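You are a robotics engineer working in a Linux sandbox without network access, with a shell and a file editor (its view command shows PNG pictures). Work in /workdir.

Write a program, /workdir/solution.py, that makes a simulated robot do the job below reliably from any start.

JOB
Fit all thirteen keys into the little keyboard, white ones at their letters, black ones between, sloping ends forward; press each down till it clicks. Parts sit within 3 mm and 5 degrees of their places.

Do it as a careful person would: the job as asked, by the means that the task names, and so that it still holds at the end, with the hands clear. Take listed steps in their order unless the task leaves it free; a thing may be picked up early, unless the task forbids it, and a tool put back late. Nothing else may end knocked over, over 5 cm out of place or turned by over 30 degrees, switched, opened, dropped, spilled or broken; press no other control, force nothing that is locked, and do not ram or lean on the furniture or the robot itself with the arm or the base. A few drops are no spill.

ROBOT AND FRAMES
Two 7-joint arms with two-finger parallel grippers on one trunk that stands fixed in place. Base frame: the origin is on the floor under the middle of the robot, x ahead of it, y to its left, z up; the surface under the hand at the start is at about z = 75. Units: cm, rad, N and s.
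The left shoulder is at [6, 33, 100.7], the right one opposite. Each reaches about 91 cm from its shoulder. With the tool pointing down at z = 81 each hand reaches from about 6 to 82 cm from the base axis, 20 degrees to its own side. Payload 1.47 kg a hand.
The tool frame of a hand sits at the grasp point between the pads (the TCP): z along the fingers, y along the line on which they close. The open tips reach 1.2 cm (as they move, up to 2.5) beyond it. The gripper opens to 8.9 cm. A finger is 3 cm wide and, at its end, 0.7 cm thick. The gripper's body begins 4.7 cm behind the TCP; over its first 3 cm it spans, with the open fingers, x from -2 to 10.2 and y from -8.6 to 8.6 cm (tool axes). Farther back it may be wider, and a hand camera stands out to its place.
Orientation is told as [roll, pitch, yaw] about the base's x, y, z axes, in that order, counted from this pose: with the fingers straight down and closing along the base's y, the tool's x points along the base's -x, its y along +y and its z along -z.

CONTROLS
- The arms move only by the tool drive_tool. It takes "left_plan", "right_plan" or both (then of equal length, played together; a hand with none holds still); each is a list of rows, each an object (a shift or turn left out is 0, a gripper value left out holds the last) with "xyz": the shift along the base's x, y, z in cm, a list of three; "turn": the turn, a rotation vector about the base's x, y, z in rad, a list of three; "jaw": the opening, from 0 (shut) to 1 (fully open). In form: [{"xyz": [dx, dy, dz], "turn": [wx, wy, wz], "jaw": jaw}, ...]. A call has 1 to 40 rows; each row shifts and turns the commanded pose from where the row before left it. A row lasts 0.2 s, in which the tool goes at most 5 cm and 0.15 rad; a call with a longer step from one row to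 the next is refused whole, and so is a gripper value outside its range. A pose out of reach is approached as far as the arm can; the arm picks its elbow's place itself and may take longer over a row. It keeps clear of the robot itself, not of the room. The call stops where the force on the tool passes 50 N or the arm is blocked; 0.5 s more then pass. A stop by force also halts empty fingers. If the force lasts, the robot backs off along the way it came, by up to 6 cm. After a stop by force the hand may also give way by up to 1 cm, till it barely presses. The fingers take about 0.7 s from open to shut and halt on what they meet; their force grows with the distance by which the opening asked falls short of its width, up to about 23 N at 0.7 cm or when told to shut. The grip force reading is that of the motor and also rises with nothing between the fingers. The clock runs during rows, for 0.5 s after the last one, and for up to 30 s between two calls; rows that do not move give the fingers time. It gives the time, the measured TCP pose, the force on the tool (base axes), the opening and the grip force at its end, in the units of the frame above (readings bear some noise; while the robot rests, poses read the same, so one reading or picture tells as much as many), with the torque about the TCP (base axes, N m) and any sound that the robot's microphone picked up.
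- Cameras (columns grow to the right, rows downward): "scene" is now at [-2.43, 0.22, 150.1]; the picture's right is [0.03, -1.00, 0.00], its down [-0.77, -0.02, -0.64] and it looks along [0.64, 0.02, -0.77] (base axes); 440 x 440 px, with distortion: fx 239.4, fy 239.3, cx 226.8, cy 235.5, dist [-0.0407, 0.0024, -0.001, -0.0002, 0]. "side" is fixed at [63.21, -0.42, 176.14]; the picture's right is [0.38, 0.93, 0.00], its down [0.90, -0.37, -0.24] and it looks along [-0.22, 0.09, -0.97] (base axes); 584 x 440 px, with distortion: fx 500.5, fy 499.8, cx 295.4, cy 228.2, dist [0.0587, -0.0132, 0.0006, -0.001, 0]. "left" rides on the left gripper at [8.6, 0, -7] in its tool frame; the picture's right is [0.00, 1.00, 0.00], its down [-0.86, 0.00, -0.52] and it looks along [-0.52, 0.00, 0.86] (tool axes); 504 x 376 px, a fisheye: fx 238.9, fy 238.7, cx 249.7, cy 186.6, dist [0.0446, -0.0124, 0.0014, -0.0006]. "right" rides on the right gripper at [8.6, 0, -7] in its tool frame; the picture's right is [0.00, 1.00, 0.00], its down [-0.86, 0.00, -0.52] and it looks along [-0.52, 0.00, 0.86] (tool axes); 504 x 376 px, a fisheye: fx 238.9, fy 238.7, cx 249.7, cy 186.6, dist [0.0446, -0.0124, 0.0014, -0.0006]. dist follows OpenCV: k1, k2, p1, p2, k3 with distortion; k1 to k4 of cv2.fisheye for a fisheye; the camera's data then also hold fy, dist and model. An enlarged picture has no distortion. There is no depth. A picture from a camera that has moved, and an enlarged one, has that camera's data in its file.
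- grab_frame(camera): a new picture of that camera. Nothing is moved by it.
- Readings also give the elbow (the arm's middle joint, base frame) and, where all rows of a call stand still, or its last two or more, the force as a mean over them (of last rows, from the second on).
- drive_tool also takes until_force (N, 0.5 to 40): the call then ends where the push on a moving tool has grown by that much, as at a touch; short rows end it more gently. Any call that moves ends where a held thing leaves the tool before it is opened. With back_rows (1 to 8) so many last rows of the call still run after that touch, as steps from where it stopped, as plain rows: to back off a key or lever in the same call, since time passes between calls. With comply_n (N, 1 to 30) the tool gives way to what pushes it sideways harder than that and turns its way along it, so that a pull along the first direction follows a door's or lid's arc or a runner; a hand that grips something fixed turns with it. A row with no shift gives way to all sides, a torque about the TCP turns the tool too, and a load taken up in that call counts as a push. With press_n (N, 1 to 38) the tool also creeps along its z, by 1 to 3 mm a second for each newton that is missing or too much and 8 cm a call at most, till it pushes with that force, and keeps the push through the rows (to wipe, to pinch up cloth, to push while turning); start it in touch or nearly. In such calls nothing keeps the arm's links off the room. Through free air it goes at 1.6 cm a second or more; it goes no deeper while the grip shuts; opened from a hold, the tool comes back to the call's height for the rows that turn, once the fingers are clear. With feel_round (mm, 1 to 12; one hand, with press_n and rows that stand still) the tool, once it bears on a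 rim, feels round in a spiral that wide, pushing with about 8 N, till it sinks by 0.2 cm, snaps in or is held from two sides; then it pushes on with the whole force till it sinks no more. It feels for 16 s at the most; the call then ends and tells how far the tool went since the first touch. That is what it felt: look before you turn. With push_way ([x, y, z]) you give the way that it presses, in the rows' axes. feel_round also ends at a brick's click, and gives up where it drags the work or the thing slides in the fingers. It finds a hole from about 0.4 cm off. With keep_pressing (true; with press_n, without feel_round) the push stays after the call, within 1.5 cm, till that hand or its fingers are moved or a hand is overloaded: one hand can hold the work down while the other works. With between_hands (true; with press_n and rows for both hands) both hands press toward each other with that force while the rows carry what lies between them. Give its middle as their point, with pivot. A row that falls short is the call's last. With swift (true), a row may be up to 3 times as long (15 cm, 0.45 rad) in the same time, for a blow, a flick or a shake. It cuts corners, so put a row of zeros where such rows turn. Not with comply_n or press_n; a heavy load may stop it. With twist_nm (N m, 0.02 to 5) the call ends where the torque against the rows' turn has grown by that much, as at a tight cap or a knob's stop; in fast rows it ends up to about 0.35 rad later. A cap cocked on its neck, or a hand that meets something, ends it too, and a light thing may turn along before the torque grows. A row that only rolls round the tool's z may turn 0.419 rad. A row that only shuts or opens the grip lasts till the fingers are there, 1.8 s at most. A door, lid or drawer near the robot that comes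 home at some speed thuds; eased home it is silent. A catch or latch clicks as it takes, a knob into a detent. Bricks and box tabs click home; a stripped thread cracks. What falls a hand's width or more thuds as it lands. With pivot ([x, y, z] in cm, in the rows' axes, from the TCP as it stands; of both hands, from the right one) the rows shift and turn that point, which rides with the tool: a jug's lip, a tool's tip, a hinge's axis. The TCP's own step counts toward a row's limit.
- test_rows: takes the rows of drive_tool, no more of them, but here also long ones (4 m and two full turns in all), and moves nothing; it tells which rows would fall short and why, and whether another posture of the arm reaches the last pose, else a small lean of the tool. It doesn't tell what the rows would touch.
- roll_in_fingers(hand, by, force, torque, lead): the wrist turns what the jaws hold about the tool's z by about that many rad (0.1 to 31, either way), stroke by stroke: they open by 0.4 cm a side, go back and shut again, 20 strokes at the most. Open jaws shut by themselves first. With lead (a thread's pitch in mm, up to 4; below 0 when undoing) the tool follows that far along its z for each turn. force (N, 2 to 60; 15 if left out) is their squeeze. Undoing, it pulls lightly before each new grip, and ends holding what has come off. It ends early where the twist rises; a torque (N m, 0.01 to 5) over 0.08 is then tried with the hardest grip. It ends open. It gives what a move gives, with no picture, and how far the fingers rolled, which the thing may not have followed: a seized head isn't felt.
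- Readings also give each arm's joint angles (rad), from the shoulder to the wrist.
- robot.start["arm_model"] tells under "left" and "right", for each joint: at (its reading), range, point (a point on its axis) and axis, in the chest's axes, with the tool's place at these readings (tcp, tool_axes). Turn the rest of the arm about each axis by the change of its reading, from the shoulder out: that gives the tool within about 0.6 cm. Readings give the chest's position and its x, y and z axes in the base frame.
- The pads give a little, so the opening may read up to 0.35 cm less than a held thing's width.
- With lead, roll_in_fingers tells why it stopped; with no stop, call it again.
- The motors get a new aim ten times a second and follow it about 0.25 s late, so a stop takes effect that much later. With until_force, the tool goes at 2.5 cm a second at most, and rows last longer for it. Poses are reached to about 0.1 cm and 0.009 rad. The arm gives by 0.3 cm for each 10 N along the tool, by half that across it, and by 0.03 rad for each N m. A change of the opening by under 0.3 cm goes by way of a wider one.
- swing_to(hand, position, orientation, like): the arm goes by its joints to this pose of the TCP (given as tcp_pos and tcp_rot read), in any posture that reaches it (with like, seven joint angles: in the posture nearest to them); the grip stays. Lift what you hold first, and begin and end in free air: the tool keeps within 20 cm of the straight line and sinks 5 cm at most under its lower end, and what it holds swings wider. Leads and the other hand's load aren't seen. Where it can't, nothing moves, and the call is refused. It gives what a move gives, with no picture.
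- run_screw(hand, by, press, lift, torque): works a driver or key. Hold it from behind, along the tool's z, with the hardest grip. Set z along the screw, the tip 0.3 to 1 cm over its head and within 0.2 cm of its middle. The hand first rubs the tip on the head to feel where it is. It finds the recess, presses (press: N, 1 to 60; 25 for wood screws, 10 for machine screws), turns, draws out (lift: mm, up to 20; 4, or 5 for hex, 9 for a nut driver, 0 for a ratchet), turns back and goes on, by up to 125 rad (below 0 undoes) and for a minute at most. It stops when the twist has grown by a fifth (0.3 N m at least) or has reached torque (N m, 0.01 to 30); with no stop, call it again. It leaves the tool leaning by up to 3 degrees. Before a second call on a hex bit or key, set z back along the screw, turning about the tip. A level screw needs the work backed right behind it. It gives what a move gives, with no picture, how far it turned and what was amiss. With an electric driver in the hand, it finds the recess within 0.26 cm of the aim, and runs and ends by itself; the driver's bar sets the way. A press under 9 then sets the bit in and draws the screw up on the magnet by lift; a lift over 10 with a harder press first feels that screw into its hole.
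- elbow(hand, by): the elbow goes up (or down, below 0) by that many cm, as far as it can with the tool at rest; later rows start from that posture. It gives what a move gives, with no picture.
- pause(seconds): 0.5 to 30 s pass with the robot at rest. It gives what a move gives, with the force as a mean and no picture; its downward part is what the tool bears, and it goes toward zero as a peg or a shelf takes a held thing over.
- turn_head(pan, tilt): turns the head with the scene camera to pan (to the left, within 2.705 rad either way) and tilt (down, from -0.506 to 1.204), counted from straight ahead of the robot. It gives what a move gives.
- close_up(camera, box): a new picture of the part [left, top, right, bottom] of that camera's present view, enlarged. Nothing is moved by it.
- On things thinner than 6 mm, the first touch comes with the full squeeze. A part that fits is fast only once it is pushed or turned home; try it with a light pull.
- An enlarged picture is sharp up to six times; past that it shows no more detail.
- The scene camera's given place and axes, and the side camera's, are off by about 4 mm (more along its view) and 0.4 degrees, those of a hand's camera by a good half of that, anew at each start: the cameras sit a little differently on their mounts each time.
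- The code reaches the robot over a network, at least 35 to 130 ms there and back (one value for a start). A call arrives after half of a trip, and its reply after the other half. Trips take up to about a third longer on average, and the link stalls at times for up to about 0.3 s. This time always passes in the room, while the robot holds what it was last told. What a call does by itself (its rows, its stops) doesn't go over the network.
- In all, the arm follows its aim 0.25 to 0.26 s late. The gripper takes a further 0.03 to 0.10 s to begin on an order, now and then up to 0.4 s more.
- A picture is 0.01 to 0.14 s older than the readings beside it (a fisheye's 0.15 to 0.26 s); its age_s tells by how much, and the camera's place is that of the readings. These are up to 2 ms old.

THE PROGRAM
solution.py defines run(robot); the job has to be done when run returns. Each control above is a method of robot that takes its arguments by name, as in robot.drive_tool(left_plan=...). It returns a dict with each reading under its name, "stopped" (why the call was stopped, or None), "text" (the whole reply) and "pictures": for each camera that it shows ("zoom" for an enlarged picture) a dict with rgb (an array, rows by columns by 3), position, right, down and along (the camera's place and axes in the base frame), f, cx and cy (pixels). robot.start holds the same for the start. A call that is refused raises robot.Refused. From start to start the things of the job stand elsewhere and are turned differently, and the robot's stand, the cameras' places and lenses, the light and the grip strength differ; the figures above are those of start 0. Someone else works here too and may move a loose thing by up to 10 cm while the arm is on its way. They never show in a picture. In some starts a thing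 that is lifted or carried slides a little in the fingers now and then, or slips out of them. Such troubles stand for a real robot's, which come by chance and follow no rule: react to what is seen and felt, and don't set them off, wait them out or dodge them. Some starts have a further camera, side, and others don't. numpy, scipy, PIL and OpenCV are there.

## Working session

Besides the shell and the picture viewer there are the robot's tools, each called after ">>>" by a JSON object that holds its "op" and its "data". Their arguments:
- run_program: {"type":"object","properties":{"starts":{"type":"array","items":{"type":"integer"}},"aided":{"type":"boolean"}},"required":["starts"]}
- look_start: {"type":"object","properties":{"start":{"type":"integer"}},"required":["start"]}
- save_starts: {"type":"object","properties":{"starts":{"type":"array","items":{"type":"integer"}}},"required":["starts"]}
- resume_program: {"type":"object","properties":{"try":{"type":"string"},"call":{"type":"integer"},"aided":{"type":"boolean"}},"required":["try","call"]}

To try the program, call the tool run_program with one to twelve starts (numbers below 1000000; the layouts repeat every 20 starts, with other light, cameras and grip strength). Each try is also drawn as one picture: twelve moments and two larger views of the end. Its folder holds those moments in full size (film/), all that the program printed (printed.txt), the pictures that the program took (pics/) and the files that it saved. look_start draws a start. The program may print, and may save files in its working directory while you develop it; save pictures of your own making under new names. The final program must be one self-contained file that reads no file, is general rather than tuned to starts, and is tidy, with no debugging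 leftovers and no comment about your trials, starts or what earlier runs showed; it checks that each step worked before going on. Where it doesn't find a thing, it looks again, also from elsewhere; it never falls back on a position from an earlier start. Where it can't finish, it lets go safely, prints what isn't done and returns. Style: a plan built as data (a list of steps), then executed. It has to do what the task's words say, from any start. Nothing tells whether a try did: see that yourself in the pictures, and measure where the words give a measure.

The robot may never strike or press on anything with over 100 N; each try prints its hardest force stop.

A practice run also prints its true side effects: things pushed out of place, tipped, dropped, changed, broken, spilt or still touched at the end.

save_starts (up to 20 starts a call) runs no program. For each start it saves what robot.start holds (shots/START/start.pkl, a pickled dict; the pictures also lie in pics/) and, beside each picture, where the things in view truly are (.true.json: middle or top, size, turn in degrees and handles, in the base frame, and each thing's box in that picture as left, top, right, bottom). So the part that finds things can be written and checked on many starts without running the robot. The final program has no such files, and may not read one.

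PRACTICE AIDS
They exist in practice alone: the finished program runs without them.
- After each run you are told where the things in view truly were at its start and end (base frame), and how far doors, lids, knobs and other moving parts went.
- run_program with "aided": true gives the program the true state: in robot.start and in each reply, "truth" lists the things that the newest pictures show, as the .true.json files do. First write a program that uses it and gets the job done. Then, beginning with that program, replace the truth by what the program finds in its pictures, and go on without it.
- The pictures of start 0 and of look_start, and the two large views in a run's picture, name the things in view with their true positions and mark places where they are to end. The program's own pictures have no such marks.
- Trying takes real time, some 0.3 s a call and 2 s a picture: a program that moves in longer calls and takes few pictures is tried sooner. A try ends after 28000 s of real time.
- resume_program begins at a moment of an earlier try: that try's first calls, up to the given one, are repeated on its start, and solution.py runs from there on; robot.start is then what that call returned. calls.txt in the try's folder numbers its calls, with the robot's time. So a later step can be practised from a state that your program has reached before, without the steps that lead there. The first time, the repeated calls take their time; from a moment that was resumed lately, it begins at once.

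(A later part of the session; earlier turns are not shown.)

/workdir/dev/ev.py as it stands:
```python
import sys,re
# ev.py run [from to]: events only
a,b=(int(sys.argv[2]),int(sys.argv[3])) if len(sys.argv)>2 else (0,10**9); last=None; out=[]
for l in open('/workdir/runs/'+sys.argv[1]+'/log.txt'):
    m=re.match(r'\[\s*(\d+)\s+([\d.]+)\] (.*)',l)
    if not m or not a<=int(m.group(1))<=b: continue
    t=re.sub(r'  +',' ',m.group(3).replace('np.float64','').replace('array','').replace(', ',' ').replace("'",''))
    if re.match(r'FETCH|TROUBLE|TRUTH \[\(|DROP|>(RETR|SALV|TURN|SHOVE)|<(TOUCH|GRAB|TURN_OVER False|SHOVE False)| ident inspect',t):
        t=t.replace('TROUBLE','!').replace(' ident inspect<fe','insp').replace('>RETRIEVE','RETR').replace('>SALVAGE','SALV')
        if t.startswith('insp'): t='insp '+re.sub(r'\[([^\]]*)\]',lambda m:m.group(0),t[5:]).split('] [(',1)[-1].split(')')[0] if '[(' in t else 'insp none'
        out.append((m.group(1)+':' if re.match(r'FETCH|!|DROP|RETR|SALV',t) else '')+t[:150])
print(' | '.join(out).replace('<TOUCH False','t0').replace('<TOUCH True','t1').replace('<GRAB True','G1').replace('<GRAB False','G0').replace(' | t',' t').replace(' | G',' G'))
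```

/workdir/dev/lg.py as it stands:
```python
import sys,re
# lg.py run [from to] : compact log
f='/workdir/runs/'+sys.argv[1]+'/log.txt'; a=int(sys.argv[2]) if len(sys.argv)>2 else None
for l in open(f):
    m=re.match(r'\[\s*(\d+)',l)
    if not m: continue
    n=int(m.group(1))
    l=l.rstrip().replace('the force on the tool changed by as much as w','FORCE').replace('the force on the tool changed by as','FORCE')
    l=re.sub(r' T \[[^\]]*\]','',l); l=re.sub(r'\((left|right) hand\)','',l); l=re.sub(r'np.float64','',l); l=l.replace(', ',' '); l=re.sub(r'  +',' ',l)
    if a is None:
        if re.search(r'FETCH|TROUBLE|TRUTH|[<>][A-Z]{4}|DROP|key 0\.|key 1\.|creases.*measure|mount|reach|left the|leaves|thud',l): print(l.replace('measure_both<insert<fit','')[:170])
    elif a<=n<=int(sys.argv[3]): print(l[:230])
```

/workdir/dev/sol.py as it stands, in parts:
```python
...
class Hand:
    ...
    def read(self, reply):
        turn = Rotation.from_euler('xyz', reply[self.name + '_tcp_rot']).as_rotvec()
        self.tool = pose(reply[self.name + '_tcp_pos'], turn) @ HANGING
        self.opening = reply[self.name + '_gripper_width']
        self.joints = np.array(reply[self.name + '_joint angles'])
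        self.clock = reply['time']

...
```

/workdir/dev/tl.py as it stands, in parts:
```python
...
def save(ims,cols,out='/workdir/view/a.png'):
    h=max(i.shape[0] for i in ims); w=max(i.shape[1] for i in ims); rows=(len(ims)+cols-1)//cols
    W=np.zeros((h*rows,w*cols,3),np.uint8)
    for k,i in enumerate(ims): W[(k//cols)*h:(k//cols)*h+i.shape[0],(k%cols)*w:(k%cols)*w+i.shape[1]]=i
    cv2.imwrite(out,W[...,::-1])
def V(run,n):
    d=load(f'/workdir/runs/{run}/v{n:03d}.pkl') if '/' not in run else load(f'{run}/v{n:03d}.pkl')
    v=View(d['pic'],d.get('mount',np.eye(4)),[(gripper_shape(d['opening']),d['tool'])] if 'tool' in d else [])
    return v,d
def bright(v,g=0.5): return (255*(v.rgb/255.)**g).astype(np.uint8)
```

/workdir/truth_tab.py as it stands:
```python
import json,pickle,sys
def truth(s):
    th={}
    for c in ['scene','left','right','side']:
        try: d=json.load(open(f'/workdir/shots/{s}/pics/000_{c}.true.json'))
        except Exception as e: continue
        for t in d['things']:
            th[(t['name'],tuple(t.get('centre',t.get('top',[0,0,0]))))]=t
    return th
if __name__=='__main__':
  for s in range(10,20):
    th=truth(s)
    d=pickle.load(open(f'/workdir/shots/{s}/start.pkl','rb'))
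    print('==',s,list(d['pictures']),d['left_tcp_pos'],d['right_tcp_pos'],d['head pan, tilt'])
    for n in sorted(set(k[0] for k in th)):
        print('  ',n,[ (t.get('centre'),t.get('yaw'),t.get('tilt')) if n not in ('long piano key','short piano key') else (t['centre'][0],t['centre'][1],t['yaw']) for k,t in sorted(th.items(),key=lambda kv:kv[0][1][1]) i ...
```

>>> {"op": "run_program", "data": {"starts": [112,113,114,115,116,117,118,119,120,123,125,130]}}

```text
start 112: the program ran to its end; ended at 485 s after 304 calls; force stops 0; side effects: none; picture: runs/016_start112/film.png
truly, at the start (base frame, cm): little keyboard middle [59.8, -2.0, 77.8], turned -90.0 degrees; long piano key middle [53.6, -29.0, 76.7], turned -86.0 degrees; long piano key middle [53.6, 19.5, 76.7], turned -93.0 degrees; long piano key middle [53.6, -18.0, 76.7], turned -88.0 degrees; long piano key middle [53.6, 30.5, 76.7], turned -87.0 degrees; long piano key middle [53.6, -34.5, 76.7], turned -92.0 degrees; long piano key middle [53.6, 14.0, 76.7], turned -92.0 degrees; long piano key middle [53.6, 25.0, 76.7], turned -89.0 degrees; long piano key middle [53.6, -23.5, 76.7], turned -93.0 degrees; short piano key middle [68.5, 25.0, 77.2], turned -85.0 degrees; short piano key middle [68.5, -19.5, 77.2], turned -94.0 degrees; short piano key middle [70.3, 15.5, 77.2], turned -67.0 degrees; short piano key middle [68.5, -24.5, 77.2], turned -87.0 degrees; short piano key middle [70.3, -30.0, 77.2], turned -101.0 degrees; work board middle [59.3, -2.0, 75.4], turned -90.0 degrees
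truly, at the end (base frame, cm): little keyboard middle [59.8, -2.0, 77.8], turned -90.0 degrees; long piano key middle [58.3, 6.2, 78.8], turned -90.0 degrees; long piano key middle [58.3, 3.9, 78.8], turned -90.0 degrees; long piano key middle [58.3, 1.5, 78.8], turned -90.0 degrees; long piano key middle [58.3, -0.8, 78.8], turned -90.0 degrees; long piano key middle [58.3, -3.2, 78.8], turned -90.0 degrees; long piano key middle [58.3, -5.5, 78.8], turned -90.0 degrees; long piano key middle [58.3, -7.9, 78.8], turned -90.0 degrees; long piano key middle [58.3, -10.2, 78.8], turned -90.0 degrees; short piano key middle [60.8, 5.3, 79.4], turned -90.0 degrees; short piano key middle [60.8, -1.7, 79.4], turned -91.0 degrees; short piano key middle [60.8, 2.5, 79.4], turned -90.0 degrees; short piano key middle [60.8, -4.4, 79.4], turned -90.0 degrees; short piano key middle [60.8, -7.1, 79.4], turned -90.0 degrees
truly, parts that move: top c key turns from 0 (shut) to 3 (open) degrees: -0 at the start, -0 to -0 on the way, -0 at the end
All thirteen keys are in and have clicked.
robot time 484.5 calls 304 pics 69 real 806 cpu 40

start 113: the program ran to its end; ended at 554 s after 352 calls; force stops 0; side effects: none; picture: runs/016_start113/film.png
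truly, at the start (base frame, cm): little keyboard middle [39.8, -7.0, 77.8], turned -90.0 degrees; long piano key middle [33.6, -34.0, 76.7], turned -86.0 degrees; long piano key middle [33.6, 14.5, 76.7], turned -93.0 degrees; long piano key middle [33.6, -23.0, 76.7], turned -88.0 degrees; long piano key middle [29.8, 25.3, 76.7], turned 96.0 degrees; long piano key middle [33.6, -39.5, 76.7], turned -92.0 degrees; long piano key middle [33.6, 9.0, 76.7], turned -92.0 degrees; long piano key middle [33.6, 20.0, 76.7], turned -89.0 degrees; long piano key middle [33.6, -28.5, 76.7], turned -93.0 degrees; short piano key middle [48.5, 20.0, 77.2], turned -85.0 degrees; short piano key middle [48.5, -24.5, 77.2], turned -94.0 degrees; short piano key middle [48.5, 10.5, 77.2], turned -96.0 degrees; short piano key middle [48.5, -29.5, 77.2], turned -87.0 degrees; short piano key middle [48.5, -34.5, 77.2], turned -92.0 degrees; work board middle [39.3, -7.0, 75.4], turned -90.0 degrees; headphone lead middle [66.5, 1.6, 76.0]
truly, at the end (base frame, cm): little keyboard middle [39.8, -7.0, 77.8], turned -90.0 degrees; long piano key middle [38.3, 1.2, 78.8], turned -90.0 degrees; long piano key middle [38.3, -1.1, 78.8], turned -90.0 degrees; long piano key middle [38.3, -3.5, 78.8], turned -90.0 degrees; long piano key middle [38.3, -5.8, 78.8], turned -90.0 degrees; long piano key middle [38.3, -8.2, 78.8], turned -90.0 degrees; long piano key middle [38.3, -10.5, 78.8], turned -90.0 degrees; long piano key middle [38.3, -12.9, 78.8], turned -90.0 degrees; long piano key middle [38.3, -15.2, 78.8], turned -90.0 degrees; short piano key middle [40.8, 0.3, 79.4], turned -90.0 degrees; short piano key middle [40.8, -6.7, 79.4], turned -90.0 degrees; short piano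 key middle [40.8, -2.5, 79.4], turned -90.0 degrees; short piano key middle [40.8, -9.4, 79.4], turned -90.0 degrees; short piano key middle [40.8, -12.0, 79.4], turned -90.0 degrees; highest b key middle [55.7, 53.7, 81.0], turned to -0.0 degrees (shut 0.0, open 3.0); top c key middle [56.5, 51.6, 81.0], turned to -0.0 degrees (shut 0.0, open 3.0)
truly, parts that move: highest b key turns from 0 (shut) to 3 (open) degrees: -0 at the start, -0 to -0 on the way, -0 at the end; top c key turns from 0 (shut) to 3 (open) degrees: -0 at the start, -0 to -0 on the way, -0 at the end
All thirteen keys are in and have clicked.
robot time 554.1 calls 352 pics 94 real 961 cpu 68

start 114: the program ran to its end; ended at 503 s after 294 calls; force stops 0; side effects: none; picture: runs/016_start114/film.png
truly, at the start (base frame, cm): little keyboard middle [44.8, -12.0, 77.8], turned -90.0 degrees; long piano key middle [38.6, -39.0, 76.7], turned -86.0 degrees; long piano key middle [38.6, 9.5, 76.7], turned -93.0 degrees; long piano key middle [38.6, -28.0, 76.7], turned -88.0 degrees; long piano key middle [38.6, 20.5, 76.7], turned -87.0 degrees; long piano key middle [38.6, -44.5, 76.7], turned -92.0 degrees; long piano key middle [38.6, 4.0, 76.7], turned -92.0 degrees; long piano key middle [38.6, 15.0, 76.7], turned -89.0 degrees; long piano key middle [38.6, -33.5, 76.7], turned -93.0 degrees; short piano key middle [53.5, 15.0, 77.2], turned -85.0 degrees; short piano key middle [53.5, -29.5, 77.2], turned -94.0 degrees; short piano key middle [53.5, 5.5, 77.2], turned -96.0 degrees; short piano key middle [53.5, -34.5, 77.2], turned -87.0 degrees; short piano key middle [53.5, -39.5, 77.2], turned -92.0 degrees; work board middle [44.3, -12.0,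 75.4], turned -90.0 degrees; tumbler middle [71.0, -40.0, 79.6], turned -90.0 degrees
truly, at the end (base frame, cm): little keyboard middle [44.8, -12.0, 77.8], turned -90.0 degrees; long piano key middle [43.3, -3.8, 78.8], turned -90.0 degrees; long piano key middle [43.3, -6.1, 78.8], turned -90.0 degrees; long piano key middle [43.3, -8.5, 78.8], turned -90.0 degrees; long piano key middle [43.3, -10.8, 78.8], turned -90.0 degrees; long piano key middle [43.3, -13.2, 78.8], turned -90.0 degrees; long piano key middle [43.3, -15.5, 78.8], turned -90.0 degrees; long piano key middle [43.3, -17.9, 78.8], turned -90.0 degrees; long piano key middle [43.3, -20.2, 78.8], turned -90.0 degrees; short piano key middle [45.8, -4.7, 79.4], turned -90.0 degrees; short piano key middle [45.8, -11.7, 79.4], turned -90.0 degrees; short piano key middle [45.8, -7.5, 79.4], turned -90.0 degrees; short piano key middle [45.8, -14.4, 79.4], turned -90.0 degrees; short piano key middle [45.8, -17.1, 79.4], turned -90.0 degrees; highest b key middle [60.7, 48.7, 81.0], turned to -0.0 degrees (shut 0.0, open 3.0); highest a key middle [60.7, 51.2, 81.0], turned to -0.0 degrees (shut 0.0, open 3.0)
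truly, parts that move: highest b key turns from 0 (shut) to 3 (open) degrees: -0 at the start, -0 to -0 on the way, -0 at the end; highest a key turns from 0 (shut) to 3 (open) degrees: -0 at the start, -0 to -0 on the way, -0 at the end; top c key turns from 0 (shut) to 3 (open) degrees: -0 at the start, -0 to -0 on the way, -0 at the end
All thirteen keys are in and have clicked.
robot time 502.6 calls 294 pics 69 real 844 cpu 47

start 115: the program ran to its end; ended at 593 s after 338 calls; force stops 0; side effects: none; picture: runs/016_start115/film.png
truly, at the start (base frame, cm): little keyboard middle [59.8, -7.0, 77.8], turned -90.0 degrees; long piano key middle [53.6, -34.0, 76.7], turned -86.0 degrees; long piano key middle [53.6, 14.5, 76.7], turned -93.0 degrees; long piano key middle [53.6, -23.0, 76.7], turned -88.0 degrees; long piano key middle [53.6, 25.5, 76.7], turned -87.0 degrees; long piano key middle [53.6, -39.5, 76.7], turned -92.0 degrees; long piano key middle [53.6, 9.0, 76.7], turned -92.0 degrees; long piano key middle [53.6, 20.0, 76.7], turned -89.0 degrees; long piano key middle [52.7, -29.1, 76.7], turned -91.0 degrees; short piano key middle [69.1, 21.3, 77.2], turned 101.0 degrees; short piano key middle [70.0, -23.7, 77.2], turned 131.0 degrees; short piano key middle [68.5, 10.5, 77.2], turned -96.0 degrees; short piano key middle [68.5, -29.5, 77.2], turned -87.0 degrees; short piano key middle [68.5, -34.5, 77.2], turned -92.0 degrees; work board middle [59.3, -7.0, 75.4], turned -90.0 degrees; tumbler middle [86.0, -35.0, 79.6], turned -90.0 degrees
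truly, at the end (base frame, cm): little keyboard middle [59.8, -7.0, 77.8], turned -90.0 degrees; long piano key middle [58.3, 1.2, 78.8], turned -90.0 degrees; long piano key middle [58.3, -1.1, 78.8], turned -90.0 degrees; long piano key middle [58.3, -3.5, 78.8], turned -90.0 degrees; long piano key middle [58.3, -5.8, 78.8], turned -90.0 degrees; long piano key middle [58.3, -8.2, 78.8], turned -90.0 degrees; long piano key middle [58.3, -10.5, 78.8], turned -90.0 degrees; long piano key middle [58.3, -12.9, 78.8], turned -90.0 degrees; long piano key middle [58.3, -15.2, 78.8], turned -90.0 degrees; short piano key middle [60.8, 0.3, 79.4], turned -90.0 degrees; short piano key middle [60.8, -6.7, 79.4], turned -90.0 degrees; short piano key middle [60.8, -2.5, 79.4], turned -90.0 degrees; short piano key middle [60.8, -9.4, 79.4], turned -90.0 degrees; short piano key middle [60.8, -12.1, 79.4], turned -90.0 degrees
truly, parts that move: top c key turns from 0 (shut) to 3 (open) degrees: -0 at the start, -0 to -0 on the way, -0 at the end
fit_next: the key slipped out of the fingers
fit_next: the key slipped out of the fingers
All thirteen keys are in and have clicked.
robot time 592.6 calls 338 pics 97 real 979 cpu 61

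start 116: the program ran to its end; ended at 489 s after 293 calls; force stops 0; side effects: none; picture: runs/016_start116/film.png
truly, at the start (base frame, cm): little keyboard middle [49.8, -2.0, 77.8], turned -90.0 degrees; long piano key middle [43.6, -29.0, 76.7], turned -86.0 degrees; long piano key middle [43.6, 19.5, 76.7], turned -93.0 degrees; long piano key middle [42.1, -18.9, 76.7], turned 87.0 degrees; long piano key middle [43.6, 30.5, 76.7], turned -87.0 degrees; long piano key middle [43.6, -34.5, 76.7], turned -92.0 degrees; long piano key middle [43.6, 14.0, 76.7], turned -92.0 degrees; long piano key middle [43.6, 25.0, 76.7], turned -89.0 degrees; long piano key middle [43.6, -23.5, 76.7], turned -93.0 degrees; short piano key middle [58.5, 25.0, 77.2], turned -85.0 degrees; short piano key middle [58.5, -19.5, 77.2], turned -94.0 degrees; short piano key middle [58.5, 17.4, 77.2], turned -95.0 degrees; short piano key middle [58.5, -24.5, 77.2], turned -87.0 degrees; short piano key middle [58.5, -29.5, 77.2], turned -92.0 degrees; work board middle [49.3, -2.0, 75.4], turned -90.0 degrees; tumbler middle [76.0, -30.0, 79.6], turned -90.0 degrees
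truly, at the end (base frame, cm): little keyboard middle [49.8, -2.0, 77.8], turned -90.0 degrees; long piano key middle [48.3, 6.2, 78.8], turned -90.0 degrees; long piano key middle [48.3, 3.9, 78.8], turned -90.0 degrees; long piano key middle [48.3, 1.5, 78.8], turned -90.0 degrees; long piano key middle [48.3, -0.8, 78.8], turned -90.0 degrees; long piano key middle [48.3, -3.2, 78.8], turned -90.0 degrees; long piano key middle [48.3, -5.5, 78.8], turned -90.0 degrees; long piano key middle [48.3, -7.9, 78.8], turned -90.0 degrees; long piano key middle [48.3, -10.2, 78.8], turned -90.0 degrees; short piano key middle [50.8, 5.3, 79.4], turned -90.0 degrees; short piano key middle [50.8, -1.7, 79.4], turned -90.0 degrees; short piano key middle [50.8, 2.5, 79.4], turned -90.0 degrees; short piano key middle [50.8, -4.4, 79.4], turned -90.0 degrees; short piano key middle [50.8, -7.0, 79.4], turned -90.0 degrees; highest b key middle [65.7, 58.7, 81.0], turned to -0.0 degrees (shut 0.0, open 3.0); top c key middle [66.5, 56.6, 81.0], turned to -0.0 degrees (shut 0.0, open 3.0)
truly, parts that move: highest b key turns from 0 (shut) to 3 (open) degrees: -0 at the start, -0 to -0 on the way, -0 at the end; top c key turns from 0 (shut) to 3 (open) degrees: -0 at the start, -0 to -0 on the way, -0 at the end
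All thirteen keys are in and have clicked.
robot time 488.5 calls 293 pics 72 real 834 cpu 51

start 117: the program ran to its end; ended at 486 s after 296 calls; force stops 0; side effects: none; picture: runs/016_start117/film.png
truly, at the start (base frame, cm): little keyboard middle [44.8, 8.0, 77.8], turned -90.0 degrees; long piano key middle [38.6, -19.0, 76.7], turned -86.0 degrees; long piano key middle [38.6, 29.5, 76.7], turned -93.0 degrees; long piano key middle [38.6, -8.0, 76.7], turned -88.0 degrees; long piano key middle [38.6, 40.5, 76.7], turned -87.0 degrees; long piano key middle [38.6, -24.5, 76.7], turned -92.0 degrees; long piano key middle [38.6, 24.0, 76.7], turned -92.0 degrees; long piano key middle [38.6, 35.0, 76.7], turned -89.0 degrees; long piano key middle [38.6, -13.5, 76.7], turned -93.0 degrees; short piano key middle [53.5, 35.0, 77.2], turned -85.0 degrees; short piano key middle [54.5, -8.0, 77.2], turned -118.0 degrees; short piano key middle [53.7, 27.4, 77.2], turned 176.0 degrees; short piano key middle [53.5, -14.5, 77.2], turned -87.0 degrees; short piano key middle [53.5, -19.5, 77.2], turned -92.0 degrees; work board middle [44.3, 8.0, 75.4], turned -90.0 degrees; tumbler middle [71.0, -20.0, 79.6], turned -90.0 degrees
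truly, at the end (base frame, cm): little keyboard middle [44.8, 8.0, 77.8], turned -90.0 degrees; long piano key middle [43.3, 16.2, 78.8], turned -90.0 degrees; long piano key middle [43.3, 13.9, 78.8], turned -90.0 degrees; long piano key middle [43.3, 11.5, 78.8], turned -90.0 degrees; long piano key middle [43.3, 9.2, 78.8], turned -90.0 degrees; long piano key middle [43.3, 6.8, 78.8], turned -90.0 degrees; long piano key middle [43.3, 4.5, 78.8], turned -90.0 degrees; long piano key middle [43.3, 2.1, 78.8], turned -90.0 degrees; long piano key middle [43.3, -0.2, 78.8], turned -90.0 degrees; short piano key middle [45.8, 15.3, 79.4], turned -90.0 degrees; short piano key middle [45.8, 8.3, 79.4], turned -90.0 degrees; short piano key middle [45.8, 12.5, 79.4], turned -90.0 degrees; short piano key middle [45.8, 5.7, 79.4], turned -90.0 degrees; short piano key middle [45.8, 3.0, 79.4], turned -90.0 degrees; top c key middle [61.5, 66.6, 81.0], turned to -0.0 degrees (shut 0.0, open 3.0); highest b key middle [60.7, 68.7, 81.0], turned to -0.0 degrees (shut 0.0, open 3.0)
truly, parts that move: top c key turns from 0 (shut) to 3 (open) degrees: -0 at the start, -0 to -0 on the way, -0 at the end; highest b key turns from 0 (shut) to 3 (open) degrees: -0 at the start, -0 to -0 on the way, -0 at the end
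All thirteen keys are in and have clicked.
robot time 485.9 calls 296 pics 64 real 807 cpu 37

start 118: the program ran to its end; ended at 508 s after 321 calls; force stops 0; side effects: none; picture: runs/016_start118/film.png
truly, at the start (base frame, cm): little keyboard middle [49.8, 3.0, 77.8], turned -90.0 degrees; long piano key middle [43.6, -24.0, 76.7], turned -86.0 degrees; long piano key middle [43.6, 24.5, 76.7], turned -93.0 degrees; long piano key middle [43.6, -13.0, 76.7], turned -88.0 degrees; long piano key middle [43.6, 35.5, 76.7], turned -87.0 degrees; long piano key middle [43.6, -29.5, 76.7], turned -92.0 degrees; long piano key middle [43.6, 19.0, 76.7], turned -92.0 degrees; long piano key middle [43.6, 30.0, 76.7], turned -89.0 degrees; long piano key middle [43.6, -18.5, 76.7], turned -93.0 degrees; short piano key middle [58.5, 29.0, 77.2], turned -14.0 degrees; short piano key middle [58.5, -14.5, 77.2], turned -94.0 degrees; short piano key middle [58.5, 20.5, 77.2], turned -96.0 degrees; short piano key middle [58.5, -19.5, 77.2], turned -87.0 degrees; short piano key middle [58.5, -24.5, 77.2], turned -92.0 degrees; work board middle [49.3, 3.0, 75.4], turned -90.0 degrees; headphone lead middle [76.5, 11.6, 76.0]
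truly, at the end (base frame, cm): little keyboard middle [49.8, 3.0, 77.8], turned -90.0 degrees; long piano key middle [48.3, 11.2, 78.8], turned -90.0 degrees; long piano key middle [48.3, 8.9, 78.8], turned -90.0 degrees; long piano key middle [48.3, 6.5, 78.8], turned -90.0 degrees; long piano key middle [48.3, 4.2, 78.8], turned -90.0 degrees; long piano key middle [48.3, 1.8, 78.8], turned -90.0 degrees; long piano key middle [48.3, -0.5, 78.8], turned -90.0 degrees; long piano key middle [48.3, -2.9, 78.8], turned -90.0 degrees; long piano key middle [48.3, -5.2, 78.8], turned -90.0 degrees; short piano key middle [50.8, 10.3, 79.4], turned -90.0 degrees; short piano key middle [50.8, 3.3, 79.4], turned -90.0 degrees; short piano key middle [50.8, 7.5, 79.4], turned -90.0 degrees; short piano key middle [50.8, 0.6, 79.4], turned -90.0 degrees; short piano key middle [50.8, -2.1, 79.4], turned -90.0 degrees; top c key middle [66.5, 61.6, 81.0], turned to -0.0 degrees (shut 0.0, open 3.0); highest b key middle [65.7, 63.7, 81.0], turned to -0.0 degrees (shut 0.0, open 3.0)
truly, parts that move: top c key turns from 0 (shut) to 3 (open) degrees: -0 at the start, -0 to -0 on the way, -0 at the end; highest b key turns from 0 (shut) to 3 (open) degrees: -0 at the start, -0 to -0 on the way, -0 at the end
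All thirteen keys are in and have clicked.
robot time 507.9 calls 321 pics 73 real 880 cpu 47

start 119: the program ran to its end; ended at 549 s after 298 calls; force stops 0; side effects: none; picture: runs/016_start119/film.png
truly, at the start (base frame, cm): little keyboard middle [58.8, -1.7, 77.8], turned 90.0 degrees; long piano key middle [48.6, -29.0, 76.7], turned -86.0 degrees; long piano key middle [48.6, 19.5, 76.7], turned -93.0 degrees; long piano key middle [48.6, -18.0, 76.7], turned -88.0 degrees; long piano key middle [48.5, 32.0, 76.7], turned -104.0 degrees; long piano key middle [48.6, -34.5, 76.7], turned -92.0 degrees; long piano key middle [48.6, 14.0, 76.7], turned -92.0 degrees; long piano key middle [48.6, 25.0, 76.7], turned -89.0 degrees; long piano key middle [48.6, -23.5, 76.7], turned -93.0 degrees; short piano key middle [63.5, 25.0, 77.2], turned -85.0 degrees; short piano key middle [63.5, -19.5, 77.2], turned -94.0 degrees; short piano key middle [63.5, 15.5, 77.2], turned -96.0 degrees; short piano key middle [63.5, -24.5, 77.2], turned -87.0 degrees; short piano key middle [63.5, -29.5, 77.2], turned -92.0 degrees; work board middle [54.3, -2.0, 75.4], turned -90.0 degrees
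truly, at the end (base frame, cm): little keyboard middle [58.8, -1.7, 77.8], turned 90.0 degrees; long piano key middle [60.4, -9.9, 78.8], turned 90.0 degrees; long piano key middle [60.4, -7.6, 78.8], turned 90.0 degrees; long piano key middle [60.3, -5.2, 78.8], turned 90.0 degrees; long piano key middle [60.3, -2.9, 78.8], turned 90.0 degrees; long piano key middle [60.3, -0.5, 78.8], turned 90.0 degrees; long piano key middle [60.3, 1.8, 78.8], turned 90.0 degrees; long piano key middle [60.3, 4.2, 78.8], turned 90.0 degrees; long piano key middle [60.3, 6.5, 78.8], turned 90.0 degrees; short piano key middle [57.8, 3.3, 79.4], turned 90.0 degrees; short piano key middle [57.9, -2.1, 79.4], turned 90.0 degrees; short piano key middle [57.8, 0.6, 79.4], turned 90.0 degrees; short piano key middle [57.9, -6.2, 79.4], turned 90.0 degrees; short piano key middle [57.9, -9.0, 79.4], turned 90.0 degrees; highest b key middle [70.7, 58.7, 81.0], turned to -0.0 degrees (shut 0.0, open 3.0); top c key middle [71.5, 56.6, 81.0], turned to -0.0 degrees (shut 0.0, open 3.0)
truly, parts that move: highest b key turns from 0 (shut) to 3 (open) degrees: -0 at the start, -0 to -0 on the way, -0 at the end; top c key turns from 0 (shut) to 3 (open) degrees: -0 at the start, -0 to -0 on the way, -0 at the end
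All thirteen keys are in and have clicked.
robot time 548.6 calls 298 pics 66 real 889 cpu 41

start 120: the program ran to its end; ended at 492 s after 318 calls; force stops 0; side effects: none; picture: runs/016_start120/film.png
truly, at the start (base frame, cm): little keyboard middle [49.8, 3.0, 77.8], turned -90.0 degrees; long piano key middle [43.6, -24.0, 76.7], turned -86.0 degrees; long piano key middle [43.6, 24.5, 76.7], turned -93.0 degrees; long piano key middle [43.6, -13.0, 76.7], turned -88.0 degrees; long piano key middle [45.2, 35.7, 76.7], turned 96.0 degrees; long piano key middle [43.6, -29.5, 76.7], turned -92.0 degrees; long piano key middle [43.6, 19.0, 76.7], turned -92.0 degrees; long piano key middle [43.6, 30.0, 76.7], turned -89.0 degrees; long piano key middle [43.6, -18.5, 76.7], turned -93.0 degrees; short piano key middle [58.5, 30.0, 77.2], turned -85.0 degrees; short piano key middle [58.5, -14.5, 77.2], turned -94.0 degrees; short piano key middle [58.5, 20.5, 77.2], turned -96.0 degrees; short piano key middle [58.5, -19.5, 77.2], turned -87.0 degrees; short piano key middle [58.5, -24.5, 77.2], turned -92.0 degrees; work board middle [49.3, 3.0, 75.4], turned -90.0 degrees; tumbler middle [76.0, -25.0, 79.6], turned -90.0 degrees
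truly, at the end (base frame, cm): little keyboard middle [49.8, 3.0, 77.8], turned -90.0 degrees; long piano key middle [48.3, 11.2, 78.8], turned -90.0 degrees; long piano key middle [48.3, 8.9, 78.8], turned -90.0 degrees; long piano key middle [48.3, 6.5, 78.8], turned -90.0 degrees; long piano key middle [48.3, 4.2, 78.8], turned -90.0 degrees; long piano key middle [48.3, 1.8, 78.8], turned -90.0 degrees; long piano key middle [48.3, -0.5, 78.8], turned -90.0 degrees; long piano key middle [48.3, -2.9, 78.8], turned -90.0 degrees; long piano key middle [48.3, -5.2, 78.8], turned -90.0 degrees; short piano key middle [50.8, 10.3, 79.4], turned -90.0 degrees; short piano key middle [50.8, 3.3, 79.4], turned -90.0 degrees; short piano key middle [50.8, 7.5, 79.4], turned -90.0 degrees; short piano key middle [50.8, 0.6, 79.4], turned -90.0 degrees; short piano key middle [50.8, -2.1, 79.4], turned -90.0 degrees; top c key middle [66.5, 61.6, 81.0], turned to -0.0 degrees (shut 0.0, open 3.0); highest b key middle [65.7, 63.7, 81.0], turned to -0.0 degrees (shut 0.0, open 3.0)
truly, parts that move: top c key turns from 0 (shut) to 3 (open) degrees: -0 at the start, -0 to -0 on the way, -0 at the end; highest b key turns from 0 (shut) to 3 (open) degrees: -0 at the start, -0 to -0 on the way, -0 at the end
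All thirteen keys are in and have clicked.
robot time 492.2 calls 318 pics 75 real 841 cpu 53

start 123: the program ran to its end; ended at 539 s after 334 calls; force stops 0; side effects: none; picture: runs/016_start123/film.png
truly, at the start (base frame, cm): little keyboard middle [54.8, -2.0, 77.8], turned -90.0 degrees; long piano key middle [48.6, -29.0, 76.7], turned -86.0 degrees; long piano key middle [48.6, 19.5, 76.7], turned -93.0 degrees; long piano key middle [48.6, -18.0, 76.7], turned -88.0 degrees; long piano key middle [51.8, 32.5, 76.7], turned -64.0 degrees; long piano key middle [48.6, -34.5, 76.7], turned -92.0 degrees; long piano key middle [48.6, 14.0, 76.7], turned -92.0 degrees; long piano key middle [48.6, 25.0, 76.7], turned -89.0 degrees; long piano key middle [48.6, -23.5, 76.7], turned -93.0 degrees; short piano key middle [63.5, 25.0, 77.2], turned -85.0 degrees; short piano key middle [63.5, -19.5, 77.2], turned -94.0 degrees; short piano key middle [63.5, 15.5, 77.2], turned -96.0 degrees; short piano key middle [63.5, -24.5, 77.2], turned -87.0 degrees; short piano key middle [63.5, -29.5, 77.2], turned -92.0 degrees; work board middle [54.3, -2.0, 75.4], turned -90.0 degrees
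truly, at the end (base frame, cm): little keyboard middle [54.8, -2.0, 77.8], turned -90.0 degrees; long piano key middle [53.3, 6.2, 78.8], turned -90.0 degrees; long piano key middle [53.3, 3.9, 78.8], turned -90.0 degrees; long piano key middle [53.3, 1.5, 78.8], turned -90.0 degrees; long piano key middle [53.3, -0.8, 78.8], turned -90.0 degrees; long piano key middle [53.3, -3.2, 78.8], turned -90.0 degrees; long piano key middle [53.3, -5.5, 78.8], turned -90.0 degrees; long piano key middle [53.3, -7.9, 78.8], turned -90.0 degrees; long piano key middle [53.3, -10.2, 78.8], turned -90.0 degrees; short piano key middle [55.8, 5.3, 79.4], turned -90.0 degrees; short piano key middle [55.8, -1.7, 79.4], turned -90.0 degrees; short piano key middle [55.8, 2.5, 79.4], turned -90.0 degrees; short piano key middle [55.8, -4.4, 79.4], turned -90.0 degrees; short piano key middle [55.8, -7.1, 79.4], turned -90.0 degrees; highest b key middle [70.7, 58.7, 81.0], turned to -0.0 degrees (shut 0.0, open 3.0); top c key middle [71.5, 56.6, 81.0], turned to -0.0 degrees (shut 0.0, open 3.0)
truly, parts that move: highest b key turns from 0 (shut) to 3 (open) degrees: -0 at the start, -0 to -0 on the way, -0 at the end; top c key turns from 0 (shut) to 3 (open) degrees: -0 at the start, -0 to -0 on the way, -0 at the end
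fit_next: the key slipped out of the fingers
All thirteen keys are in and have clicked.
robot time 538.6 calls 334 pics 91 real 920 cpu 63

start 125: the program ran to its end; ended at 573 s after 295 calls; force stops 0; side effects: none; picture: runs/016_start125/film.png
truly, at the start (base frame, cm): little keyboard middle [60.9, 3.5, 77.8], turned 175.0 degrees; long piano key middle [53.6, -24.0, 76.7], turned -86.0 degrees; long piano key middle [53.6, 24.5, 76.7], turned -93.0 degrees; long piano key middle [53.6, -13.0, 76.7], turned -88.0 degrees; long piano key middle [53.6, 35.5, 76.7], turned -87.0 degrees; long piano key middle [53.6, -29.5, 76.7], turned -92.0 degrees; long piano key middle [53.6, 19.0, 76.7], turned -92.0 degrees; long piano key middle [53.6, 30.0, 76.7], turned -89.0 degrees; long piano key middle [53.6, -18.5, 76.7], turned -93.0 degrees; short piano key middle [68.5, 30.0, 77.2], turned -85.0 degrees; short piano key middle [68.5, -14.5, 77.2], turned -94.0 degrees; short piano key middle [68.5, 20.5, 77.2], turned -96.0 degrees; short piano key middle [68.5, -19.5, 77.2], turned -87.0 degrees; short piano key middle [68.5, -24.5, 77.2], turned -92.0 degrees; work board middle [59.3, 3.0, 75.4], turned -90.0 degrees
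truly, at the end (base frame, cm): little keyboard middle [60.9, 3.5, 77.8], turned 175.0 degrees; long piano key middle [69.2, 4.3, 78.8], turned 176.0 degrees; long piano key middle [66.9, 4.5, 78.8], turned 175.0 degrees; long piano key middle [64.5, 4.7, 78.8], turned 175.0 degrees; long piano key middle [62.2, 4.9, 78.8], turned 175.0 degrees; long piano key middle [59.9, 5.1, 78.8], turned 175.0 degrees; long piano key middle [57.5, 5.3, 78.8], turned 175.0 degrees; long piano key middle [55.2, 5.4, 78.8], turned 175.0 degrees; long piano key middle [52.8, 5.6, 78.8], turned 175.0 degrees; short piano key middle [55.8, 2.9, 79.4], turned 175.0 degrees; short piano key middle [61.2, 2.5, 79.4], turned 175.0 degrees; short piano key middle [58.5, 2.7, 79.4], turned 176.0 degrees; short piano key middle [65.3, 2.2, 79.4], turned 175.0 degrees; short piano key middle [68.1, 2.0, 79.4], turned 176.0 degrees
truly, parts that move: top c key turns from 0 (shut) to 3 (open) degrees: -0 at the start, -0 to -0 on the way, -0 at the end
All thirteen keys are in and have clicked.
robot time 572.5 calls 295 pics 66 real 921 cpu 42

start 130: the program ran to its end; ended at 617 s after 373 calls; force stops 0; side effects: none; picture: runs/016_start130/film.png
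truly, at the start (base frame, cm): little keyboard middle [39.8, -2.0, 77.8], turned -90.0 degrees; long piano key middle [33.6, -29.0, 76.7], turned -86.0 degrees; long piano key middle [33.6, 19.5, 76.7], turned -93.0 degrees; long piano key middle [33.6, -18.0, 76.7], turned -88.0 degrees; long piano key middle [33.3, 32.0, 76.7], turned 74.0 degrees; long piano key middle [33.6, -34.5, 76.7], turned -92.0 degrees; long piano key middle [33.6, 14.0, 76.7], turned -92.0 degrees; long piano key middle [33.6, 25.0, 76.7], turned -89.0 degrees; long piano key middle [33.6, -23.5, 76.7], turned -93.0 degrees; short piano key middle [48.5, 25.0, 77.2], turned -85.0 degrees; short piano key middle [48.5, -19.5, 77.2], turned -94.0 degrees; short piano key middle [48.5, 15.5, 77.2], turned -96.0 degrees; short piano key middle [48.5, -24.5, 77.2], turned -87.0 degrees; short piano key middle [48.5, -29.5, 77.2], turned -92.0 degrees; work board middle [39.3, -2.0, 75.4], turned -90.0 degrees; headphone lead middle [66.5, 6.6, 76.0]
truly, at the end (base frame, cm): little keyboard middle [39.8, -2.0, 77.8], turned -90.0 degrees; long piano key middle [38.3, 6.2, 78.8], turned -90.0 degrees; long piano key middle [38.3, 3.9, 78.8], turned -90.0 degrees; long piano key middle [38.3, 1.5, 78.8], turned -90.0 degrees; long piano key middle [38.3, -0.8, 78.8], turned -90.0 degrees; long piano key middle [38.3, -3.2, 78.8], turned -90.0 degrees; long piano key middle [38.3, -5.5, 78.8], turned -90.0 degrees; long piano key middle [38.3, -7.9, 78.8], turned -90.0 degrees; long piano key middle [38.3, -10.2, 78.8], turned -90.0 degrees; short piano key middle [40.8, 5.3, 79.4], turned -90.0 degrees; short piano key middle [40.8, -1.7, 79.4], turned -90.0 degrees; short piano key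 middle [40.8, 2.5, 79.4], turned -90.0 degrees; short piano key middle [40.8, -4.4, 79.4], turned -90.0 degrees; short piano key middle [40.8, -7.1, 79.4], turned -90.0 degrees; top c key middle [56.5, 56.6, 81.0], turned to -0.0 degrees (shut 0.0, open 3.0); highest b key middle [55.7, 58.7, 81.0], turned to -0.0 degrees (shut 0.0, open 3.0)
truly, parts that move: top c key turns from 0 (shut) to 3 (open) degrees: -0 at the start, -0 to -0 on the way, -0 at the end; highest b key turns from 0 (shut) to 3 (open) degrees: -0 at the start, -0 to -0 on the way, -0 at the end
fit_next: the key is not where it was
All thirteen keys are in and have clicked.
robot time 616.9 calls 373 pics 110 real 1043 cpu 84
```

```bash
cd /workdir/dev; cp sol.py sol_016.py; for s in 113 115 118 120 123 130; do echo "$s: $(python3 ev.py 016_start$s | sed 's/insp [A-Za-z# ]* 0\.[0-9]* 0 | //g; s/FETCH //g' | cut -c1-700)"; done; for r in ../runs/016_*; do echo -n "${r: -3}: meas $(grep -c 'insert key' $r/log.txt)/$(grep -c 'insert body' $r/log.txt) minbody $(grep 'insert body' $r/log.txt | sed 's/.*body //' | cut -d' ' -f1 | sort -n | head -1) unw $(grep -c 'unwind' $r/log.txt) snaps $(grep -c snap $r/log.txt) maxF $(python3 - <<EOF
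import re
print(max(max(abs(float(x)) for x in m.group(1).split(',')) for m in re.finditer(r' F \[([^\]]*)\]',open('$r/log.txt').read())))
EOF
); "; done
```

```text
113: 41:SALV False [F] | 52:SALV True [F] | 60:RETR [ 31.07 24.87 172.79] [] t1 G1 | 96:E | 114:A | 133:high C | 153:D | 173:C | 192:B | 212:G | 231:F | 253:F# | 272:D# | 292:G# | 312:C# | 331:A# | insp A# 0.76 0
115: 44:E | 62:A | 80:D | 99:high C | 118:B | 126:! the key slipped out of the fingers | 151:B | 170:C | 189:F | 208:G | 228:F# | 245:D# | 263:G# | 281:A# | 288:! the key slipped out of the fingers | 301:A# | 318:C# | insp C# 0.79 0
118: 47:E | 67:A | 87:high C | 108:D | 127:C | 147:B | 168:G | 187:F | 208:F# | 227:D# | 254:G# | 274:C# | 292:A# | insp A# 0.71 0
120: 51:A | 69:E | 93:high C | 111:D | 130:B | 150:C | 170:G | 190:F | 211:D# | 230:F# | 249:G# | 266:C# | 295:A# | insp A# 0.74 0
123: 46:A | 65:E | 84:high C | 102:D | 122:B | 129:! the key slipped out of the fingers | 155:C | 177:B | 198:G | 217:F | 239:D# | 257:F# | 277:G# | 295:C# | 314:A# | insp A# 0.73 0
130: 41:SALV False [F] | 56:SALV True [F] | 58:RETR [ 33.97 31.3 130.9 ] [] t1 G1 | 94:E | 112:A | 132:high C | 152:D | insp none | 156:! the key is not where it was | 179:D | 197:C | 216:B | 237:G | 257:F | 278:F# | 296:D# | 316:G# | 334:C# | 353:A# | insp A# 0.8 0
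112: meas 31/15 minbody 0.95 unw 0 snaps 13 maxF 3.6; 113: meas 29/13 minbody 0.96 unw 0 snaps 13 maxF 3.4; 114: meas 29/13 minbody 0.94 unw 0 snaps 13 maxF 3.5; 115: meas 29/13 minbody 0.95 unw 0 snaps 13 maxF 4.5; 116: meas 29/13 minbody 0.95 unw 0 snaps 13 maxF 3.3; 117: meas 29/13 minbody 0.95 unw 0 snaps 13 maxF 3.5; 118: meas 31/15 minbody 0.95 unw 0 snaps 13 maxF 2.6; 119: meas 29/13 minbody 0.8 unw 4 snaps 13 maxF 3.4; 120: meas 30/14 minbody 0.94 unw 0 snaps 13 maxF 2.7; 123: meas 29/13 minbody 0.93 unw 2 snaps 13 maxF 3.5; 125: meas 29/13 minbody 0.89 unw 2 snaps 13 maxF 3.6; 130: meas 29/13 minbody 0.96 unw 2 snaps 13 maxF 2.9; 
```

View /workdir/runs/016_start115/film.png

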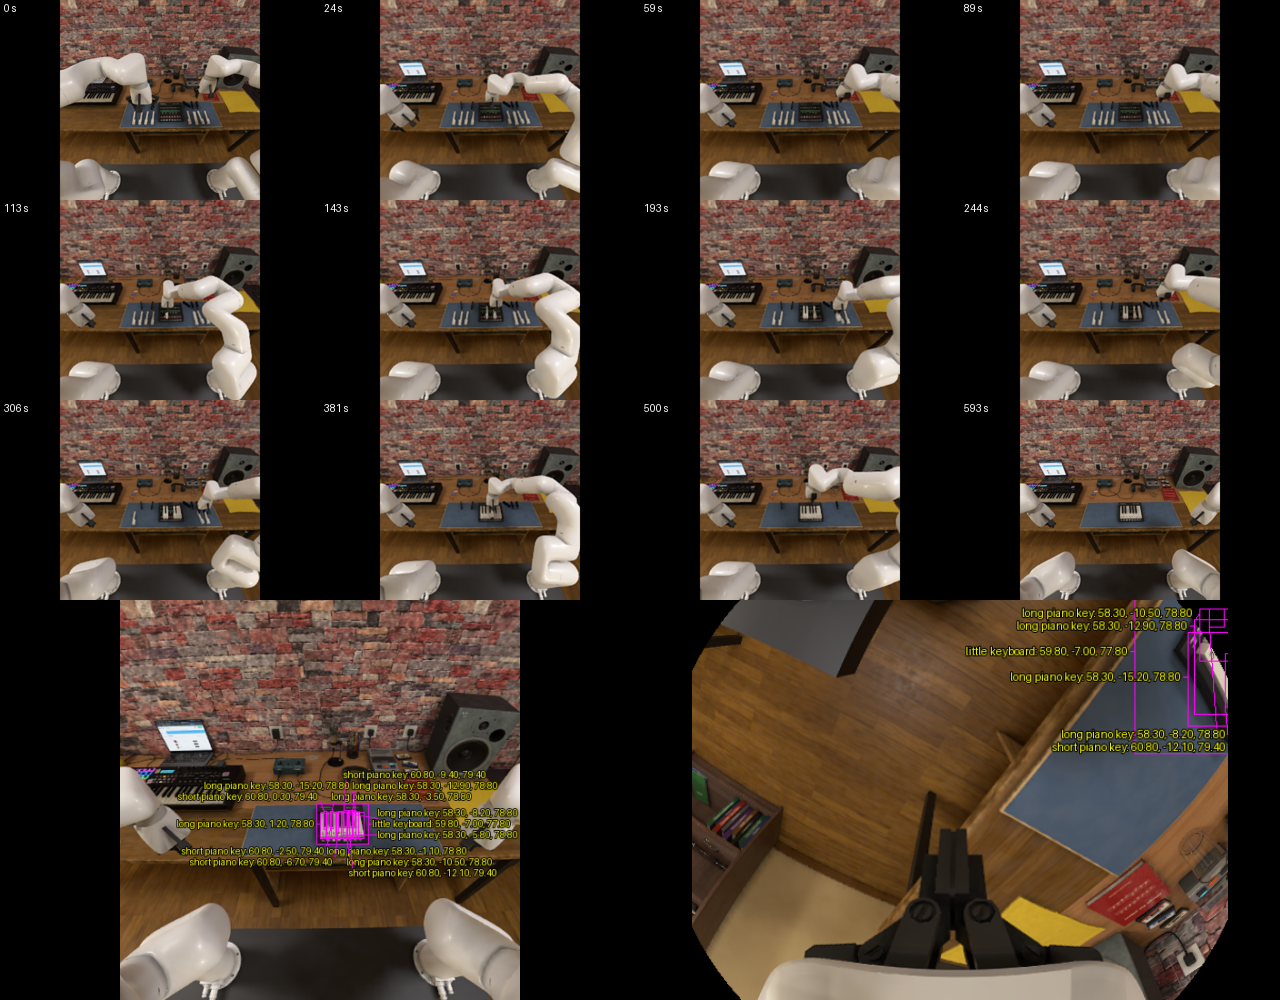

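```bash
cd /workdir/dev; python3 lg.py 016_start113 31 60 | grep -v "move<\|>TOUCH\|<TOUCH" | cut -c1-150 | head -50; python3 lg.py 016_start130 31 58 | grep  "ident" | cut -c1-150 | head -30
```

```text
[ 31 46.0] pic 16 [294 54 396 222] look<sight_keys<survey
[ 31 46.0] ident sight_keys [ 48.81 -24.22 157.08] [('C#' 0.48 0) ('D#' 0.48 0)] [array([ 48.51 -24.45 -164.08])]
[ 32 46.0] pic 17 [310 34 412 202] look<sight_keys<survey
[ 32 46.0] ident sight_keys [ 46.81 -20.97 157.08] [] []
[ 34 61.4] pic 18 look<view_of<overview
[ 35 61.4] pic 19 [382 11 454 168] look<sight_keys<survey
[ 35 61.4] ident sight_keys [ 35.56 18.72 157.08] [('B' 0.69 0) ('E' 0.63 0)] [array([ 33.61 20.13 -155.08])]
[ 36 61.4] pic 20 [353 0 439 143] look<sight_keys<survey
[ 36 61.4] ident sight_keys [ 32.06 14.47 141.37] [('D' 0.69 0) ('G' 0.62 0)] [array([ 33.64 14.63 -161.79])]
[ 37 61.4] pic 21 [324 0 398 155] look<sight_keys<survey
[ 37 61.4] ident sight_keys [ 34.31 8.72 157.08] [('A' 0.72 0) ('G' 0.6 2)] [array([ 33.66 9.09 -160.08])]
[ 38 61.4] pic 22 [387 102 454 249] look<sight_keys<survey
[ 38 61.4] ident sight_keys [ 48.81 20.97 178.02] [('C#' 0.56 0) ('D#' 0.56 0)] [array([ 48.53 20.14 -148.14])]
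[ 39 61.4] pic 23 [321 94 417 251] look<sight_keys<survey
[ 39 61.4] ident sight_keys [ 48.81 10.97 146.61] [('C#' 0.51 0) ('D#' 0.51 0)] [array([ 48.52 10.6 -167.55])]
[ 40 61.4] pic 24 [9 0 137 71] look<sight_keys<survey
[ 40 61.4] ident sight_keys [ 25.06 -34.28 0. ] [] []
[ 41 61.4] pic 25 [45 0 195 60] look<sight_keys<survey
[ 41 61.4] ident sight_keys [ 25.31 -25.28 308.92] [] []
[ 41 61.4] >SALVAGE False ['F']
[ 44 79.2] pic 26 look<view_of<overview
[ 45 79.2] pic 27 [200 0 295 118] look<sight_keys<survey
[ 45 79.2] ident sight_keys [ 35.32 25.37 157.08] [] []
[ 48 86.9] pic 28 look<view_of<overview
[ 50 89.8] pic 29 look<view_of<overview
[ 51 89.8] pic 30 [234 27 354 204] look<sight_keys<survey
[ 51 89.8] ident sight_keys [ 49.07 -37.11 146.61] [] []
[ 52 89.8] pic 31 [262 16 389 189] look<sight_keys<survey
[ 52 89.8] ident sight_keys [ 49.57 -32.36 157.08] [] []
[ 52 89.8] >SALVAGE True ['F']
[ 54 96.7] pic 32 look<view_of<overview
[ 56 97.8] pic 33 look<view_of<overview
[ 58 99.0] pic 34 look<view_of<overview
[ 60 100.0] pic 35 look<view_of<overview
[ 60 100.0] >RETRIEVE [ 31.07 24.87 172.79] []
[ 31 48.6] ident sight_keys [ 48.63 -24.56 167.55] [('C#' 0.54 0) ('D#' 0.54 0)] [array([ 48.37 -24.48 -151.61])]
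[ 32 48.6] ident sight_keys [ 31.13 -26.06 157.08] [] []
[ 35 64.7] ident sight_keys [ 34.32 13.31 157.08] [('A' 0.72 0) ('G' 0.6 2)] [array([ 33.57 13.99 -161.08])]
[ 36 64.7] ident sight_keys [ 35.32 18.56 157.08] [('D' 0.7 0) ('G' 0.64 0)] [array([ 33.53 19.52 -162.08])]
[ 37 64.7] ident sight_keys [ 33.57 23.56 167.55] [('B' 0.73 0) ('E' 0.68 0)] [array([ 33.53 25.01 -154.61])]
[ 38 64.7] ident sight_keys [ 48.82 25.56 167.55] [('C#' 0.61 0) ('D#' 0.61 0)] [array([ 48.37 25.07 -147.61])]
[ 39 64.7] ident sight_keys [ 48.82 15.81 146.61] [('C#' 0.58 0) ('D#' 0.58 0)] [array([ 48.44 15.55 -167.55])]
[ 40 64.7] ident sight_keys [ 25.82 -24.94 308.92] [] []
[ 41 64.7] ident sight_keys [ 46.57 -15.19 146.61] [] []
[ 45 82.8] ident sight_keys [ 35.59 31.17 141.37] [('C#' 0.55 2) ('D#' 0.55 2)] [array([ 34.12 31.44 131.37])]
[ 49 90.6] ident sight_keys [ 46.59 -15.07 146.61] [] []
[ 50 90.6] ident sight_keys [ 26.59 -26.57 204.2 ] [] []
[ 56 102.6] ident sight_keys [ 40.59 -15.92 157.08] [] []
```

```bash
cd /workdir/dev; grep "pic" ../runs/016_start130/log.txt | sed -n '17,19p;25,28p' | cut -c1-80; python3 - <<'EOF'
from tl import *
save([bright(V(r,n)[0],0.8) for r,n in (('016_start113',18),('016_start113',26),('016_start113',27),('016_start130',18),('016_start130',26),('016_start130',27))],3)
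EOF
```

```text
[ 32  48.6]   pic 17 [215, 0, 318, 121] look<sight_keys<survey
[ 34  64.7]   pic 18  look<view_of<overview
[ 35  64.7]   pic 19 [316, 0, 389, 153] look<sight_keys<survey
[ 41  64.7]   pic 25 [112, 78, 185, 238] look<sight_keys<survey
[ 44  82.8]   pic 26  look<view_of<overview
[ 45  82.8]   pic 27 [195, 0, 326, 119] look<sight_keys<survey
[ 48  90.6]   pic 28  look<view_of<overview
```

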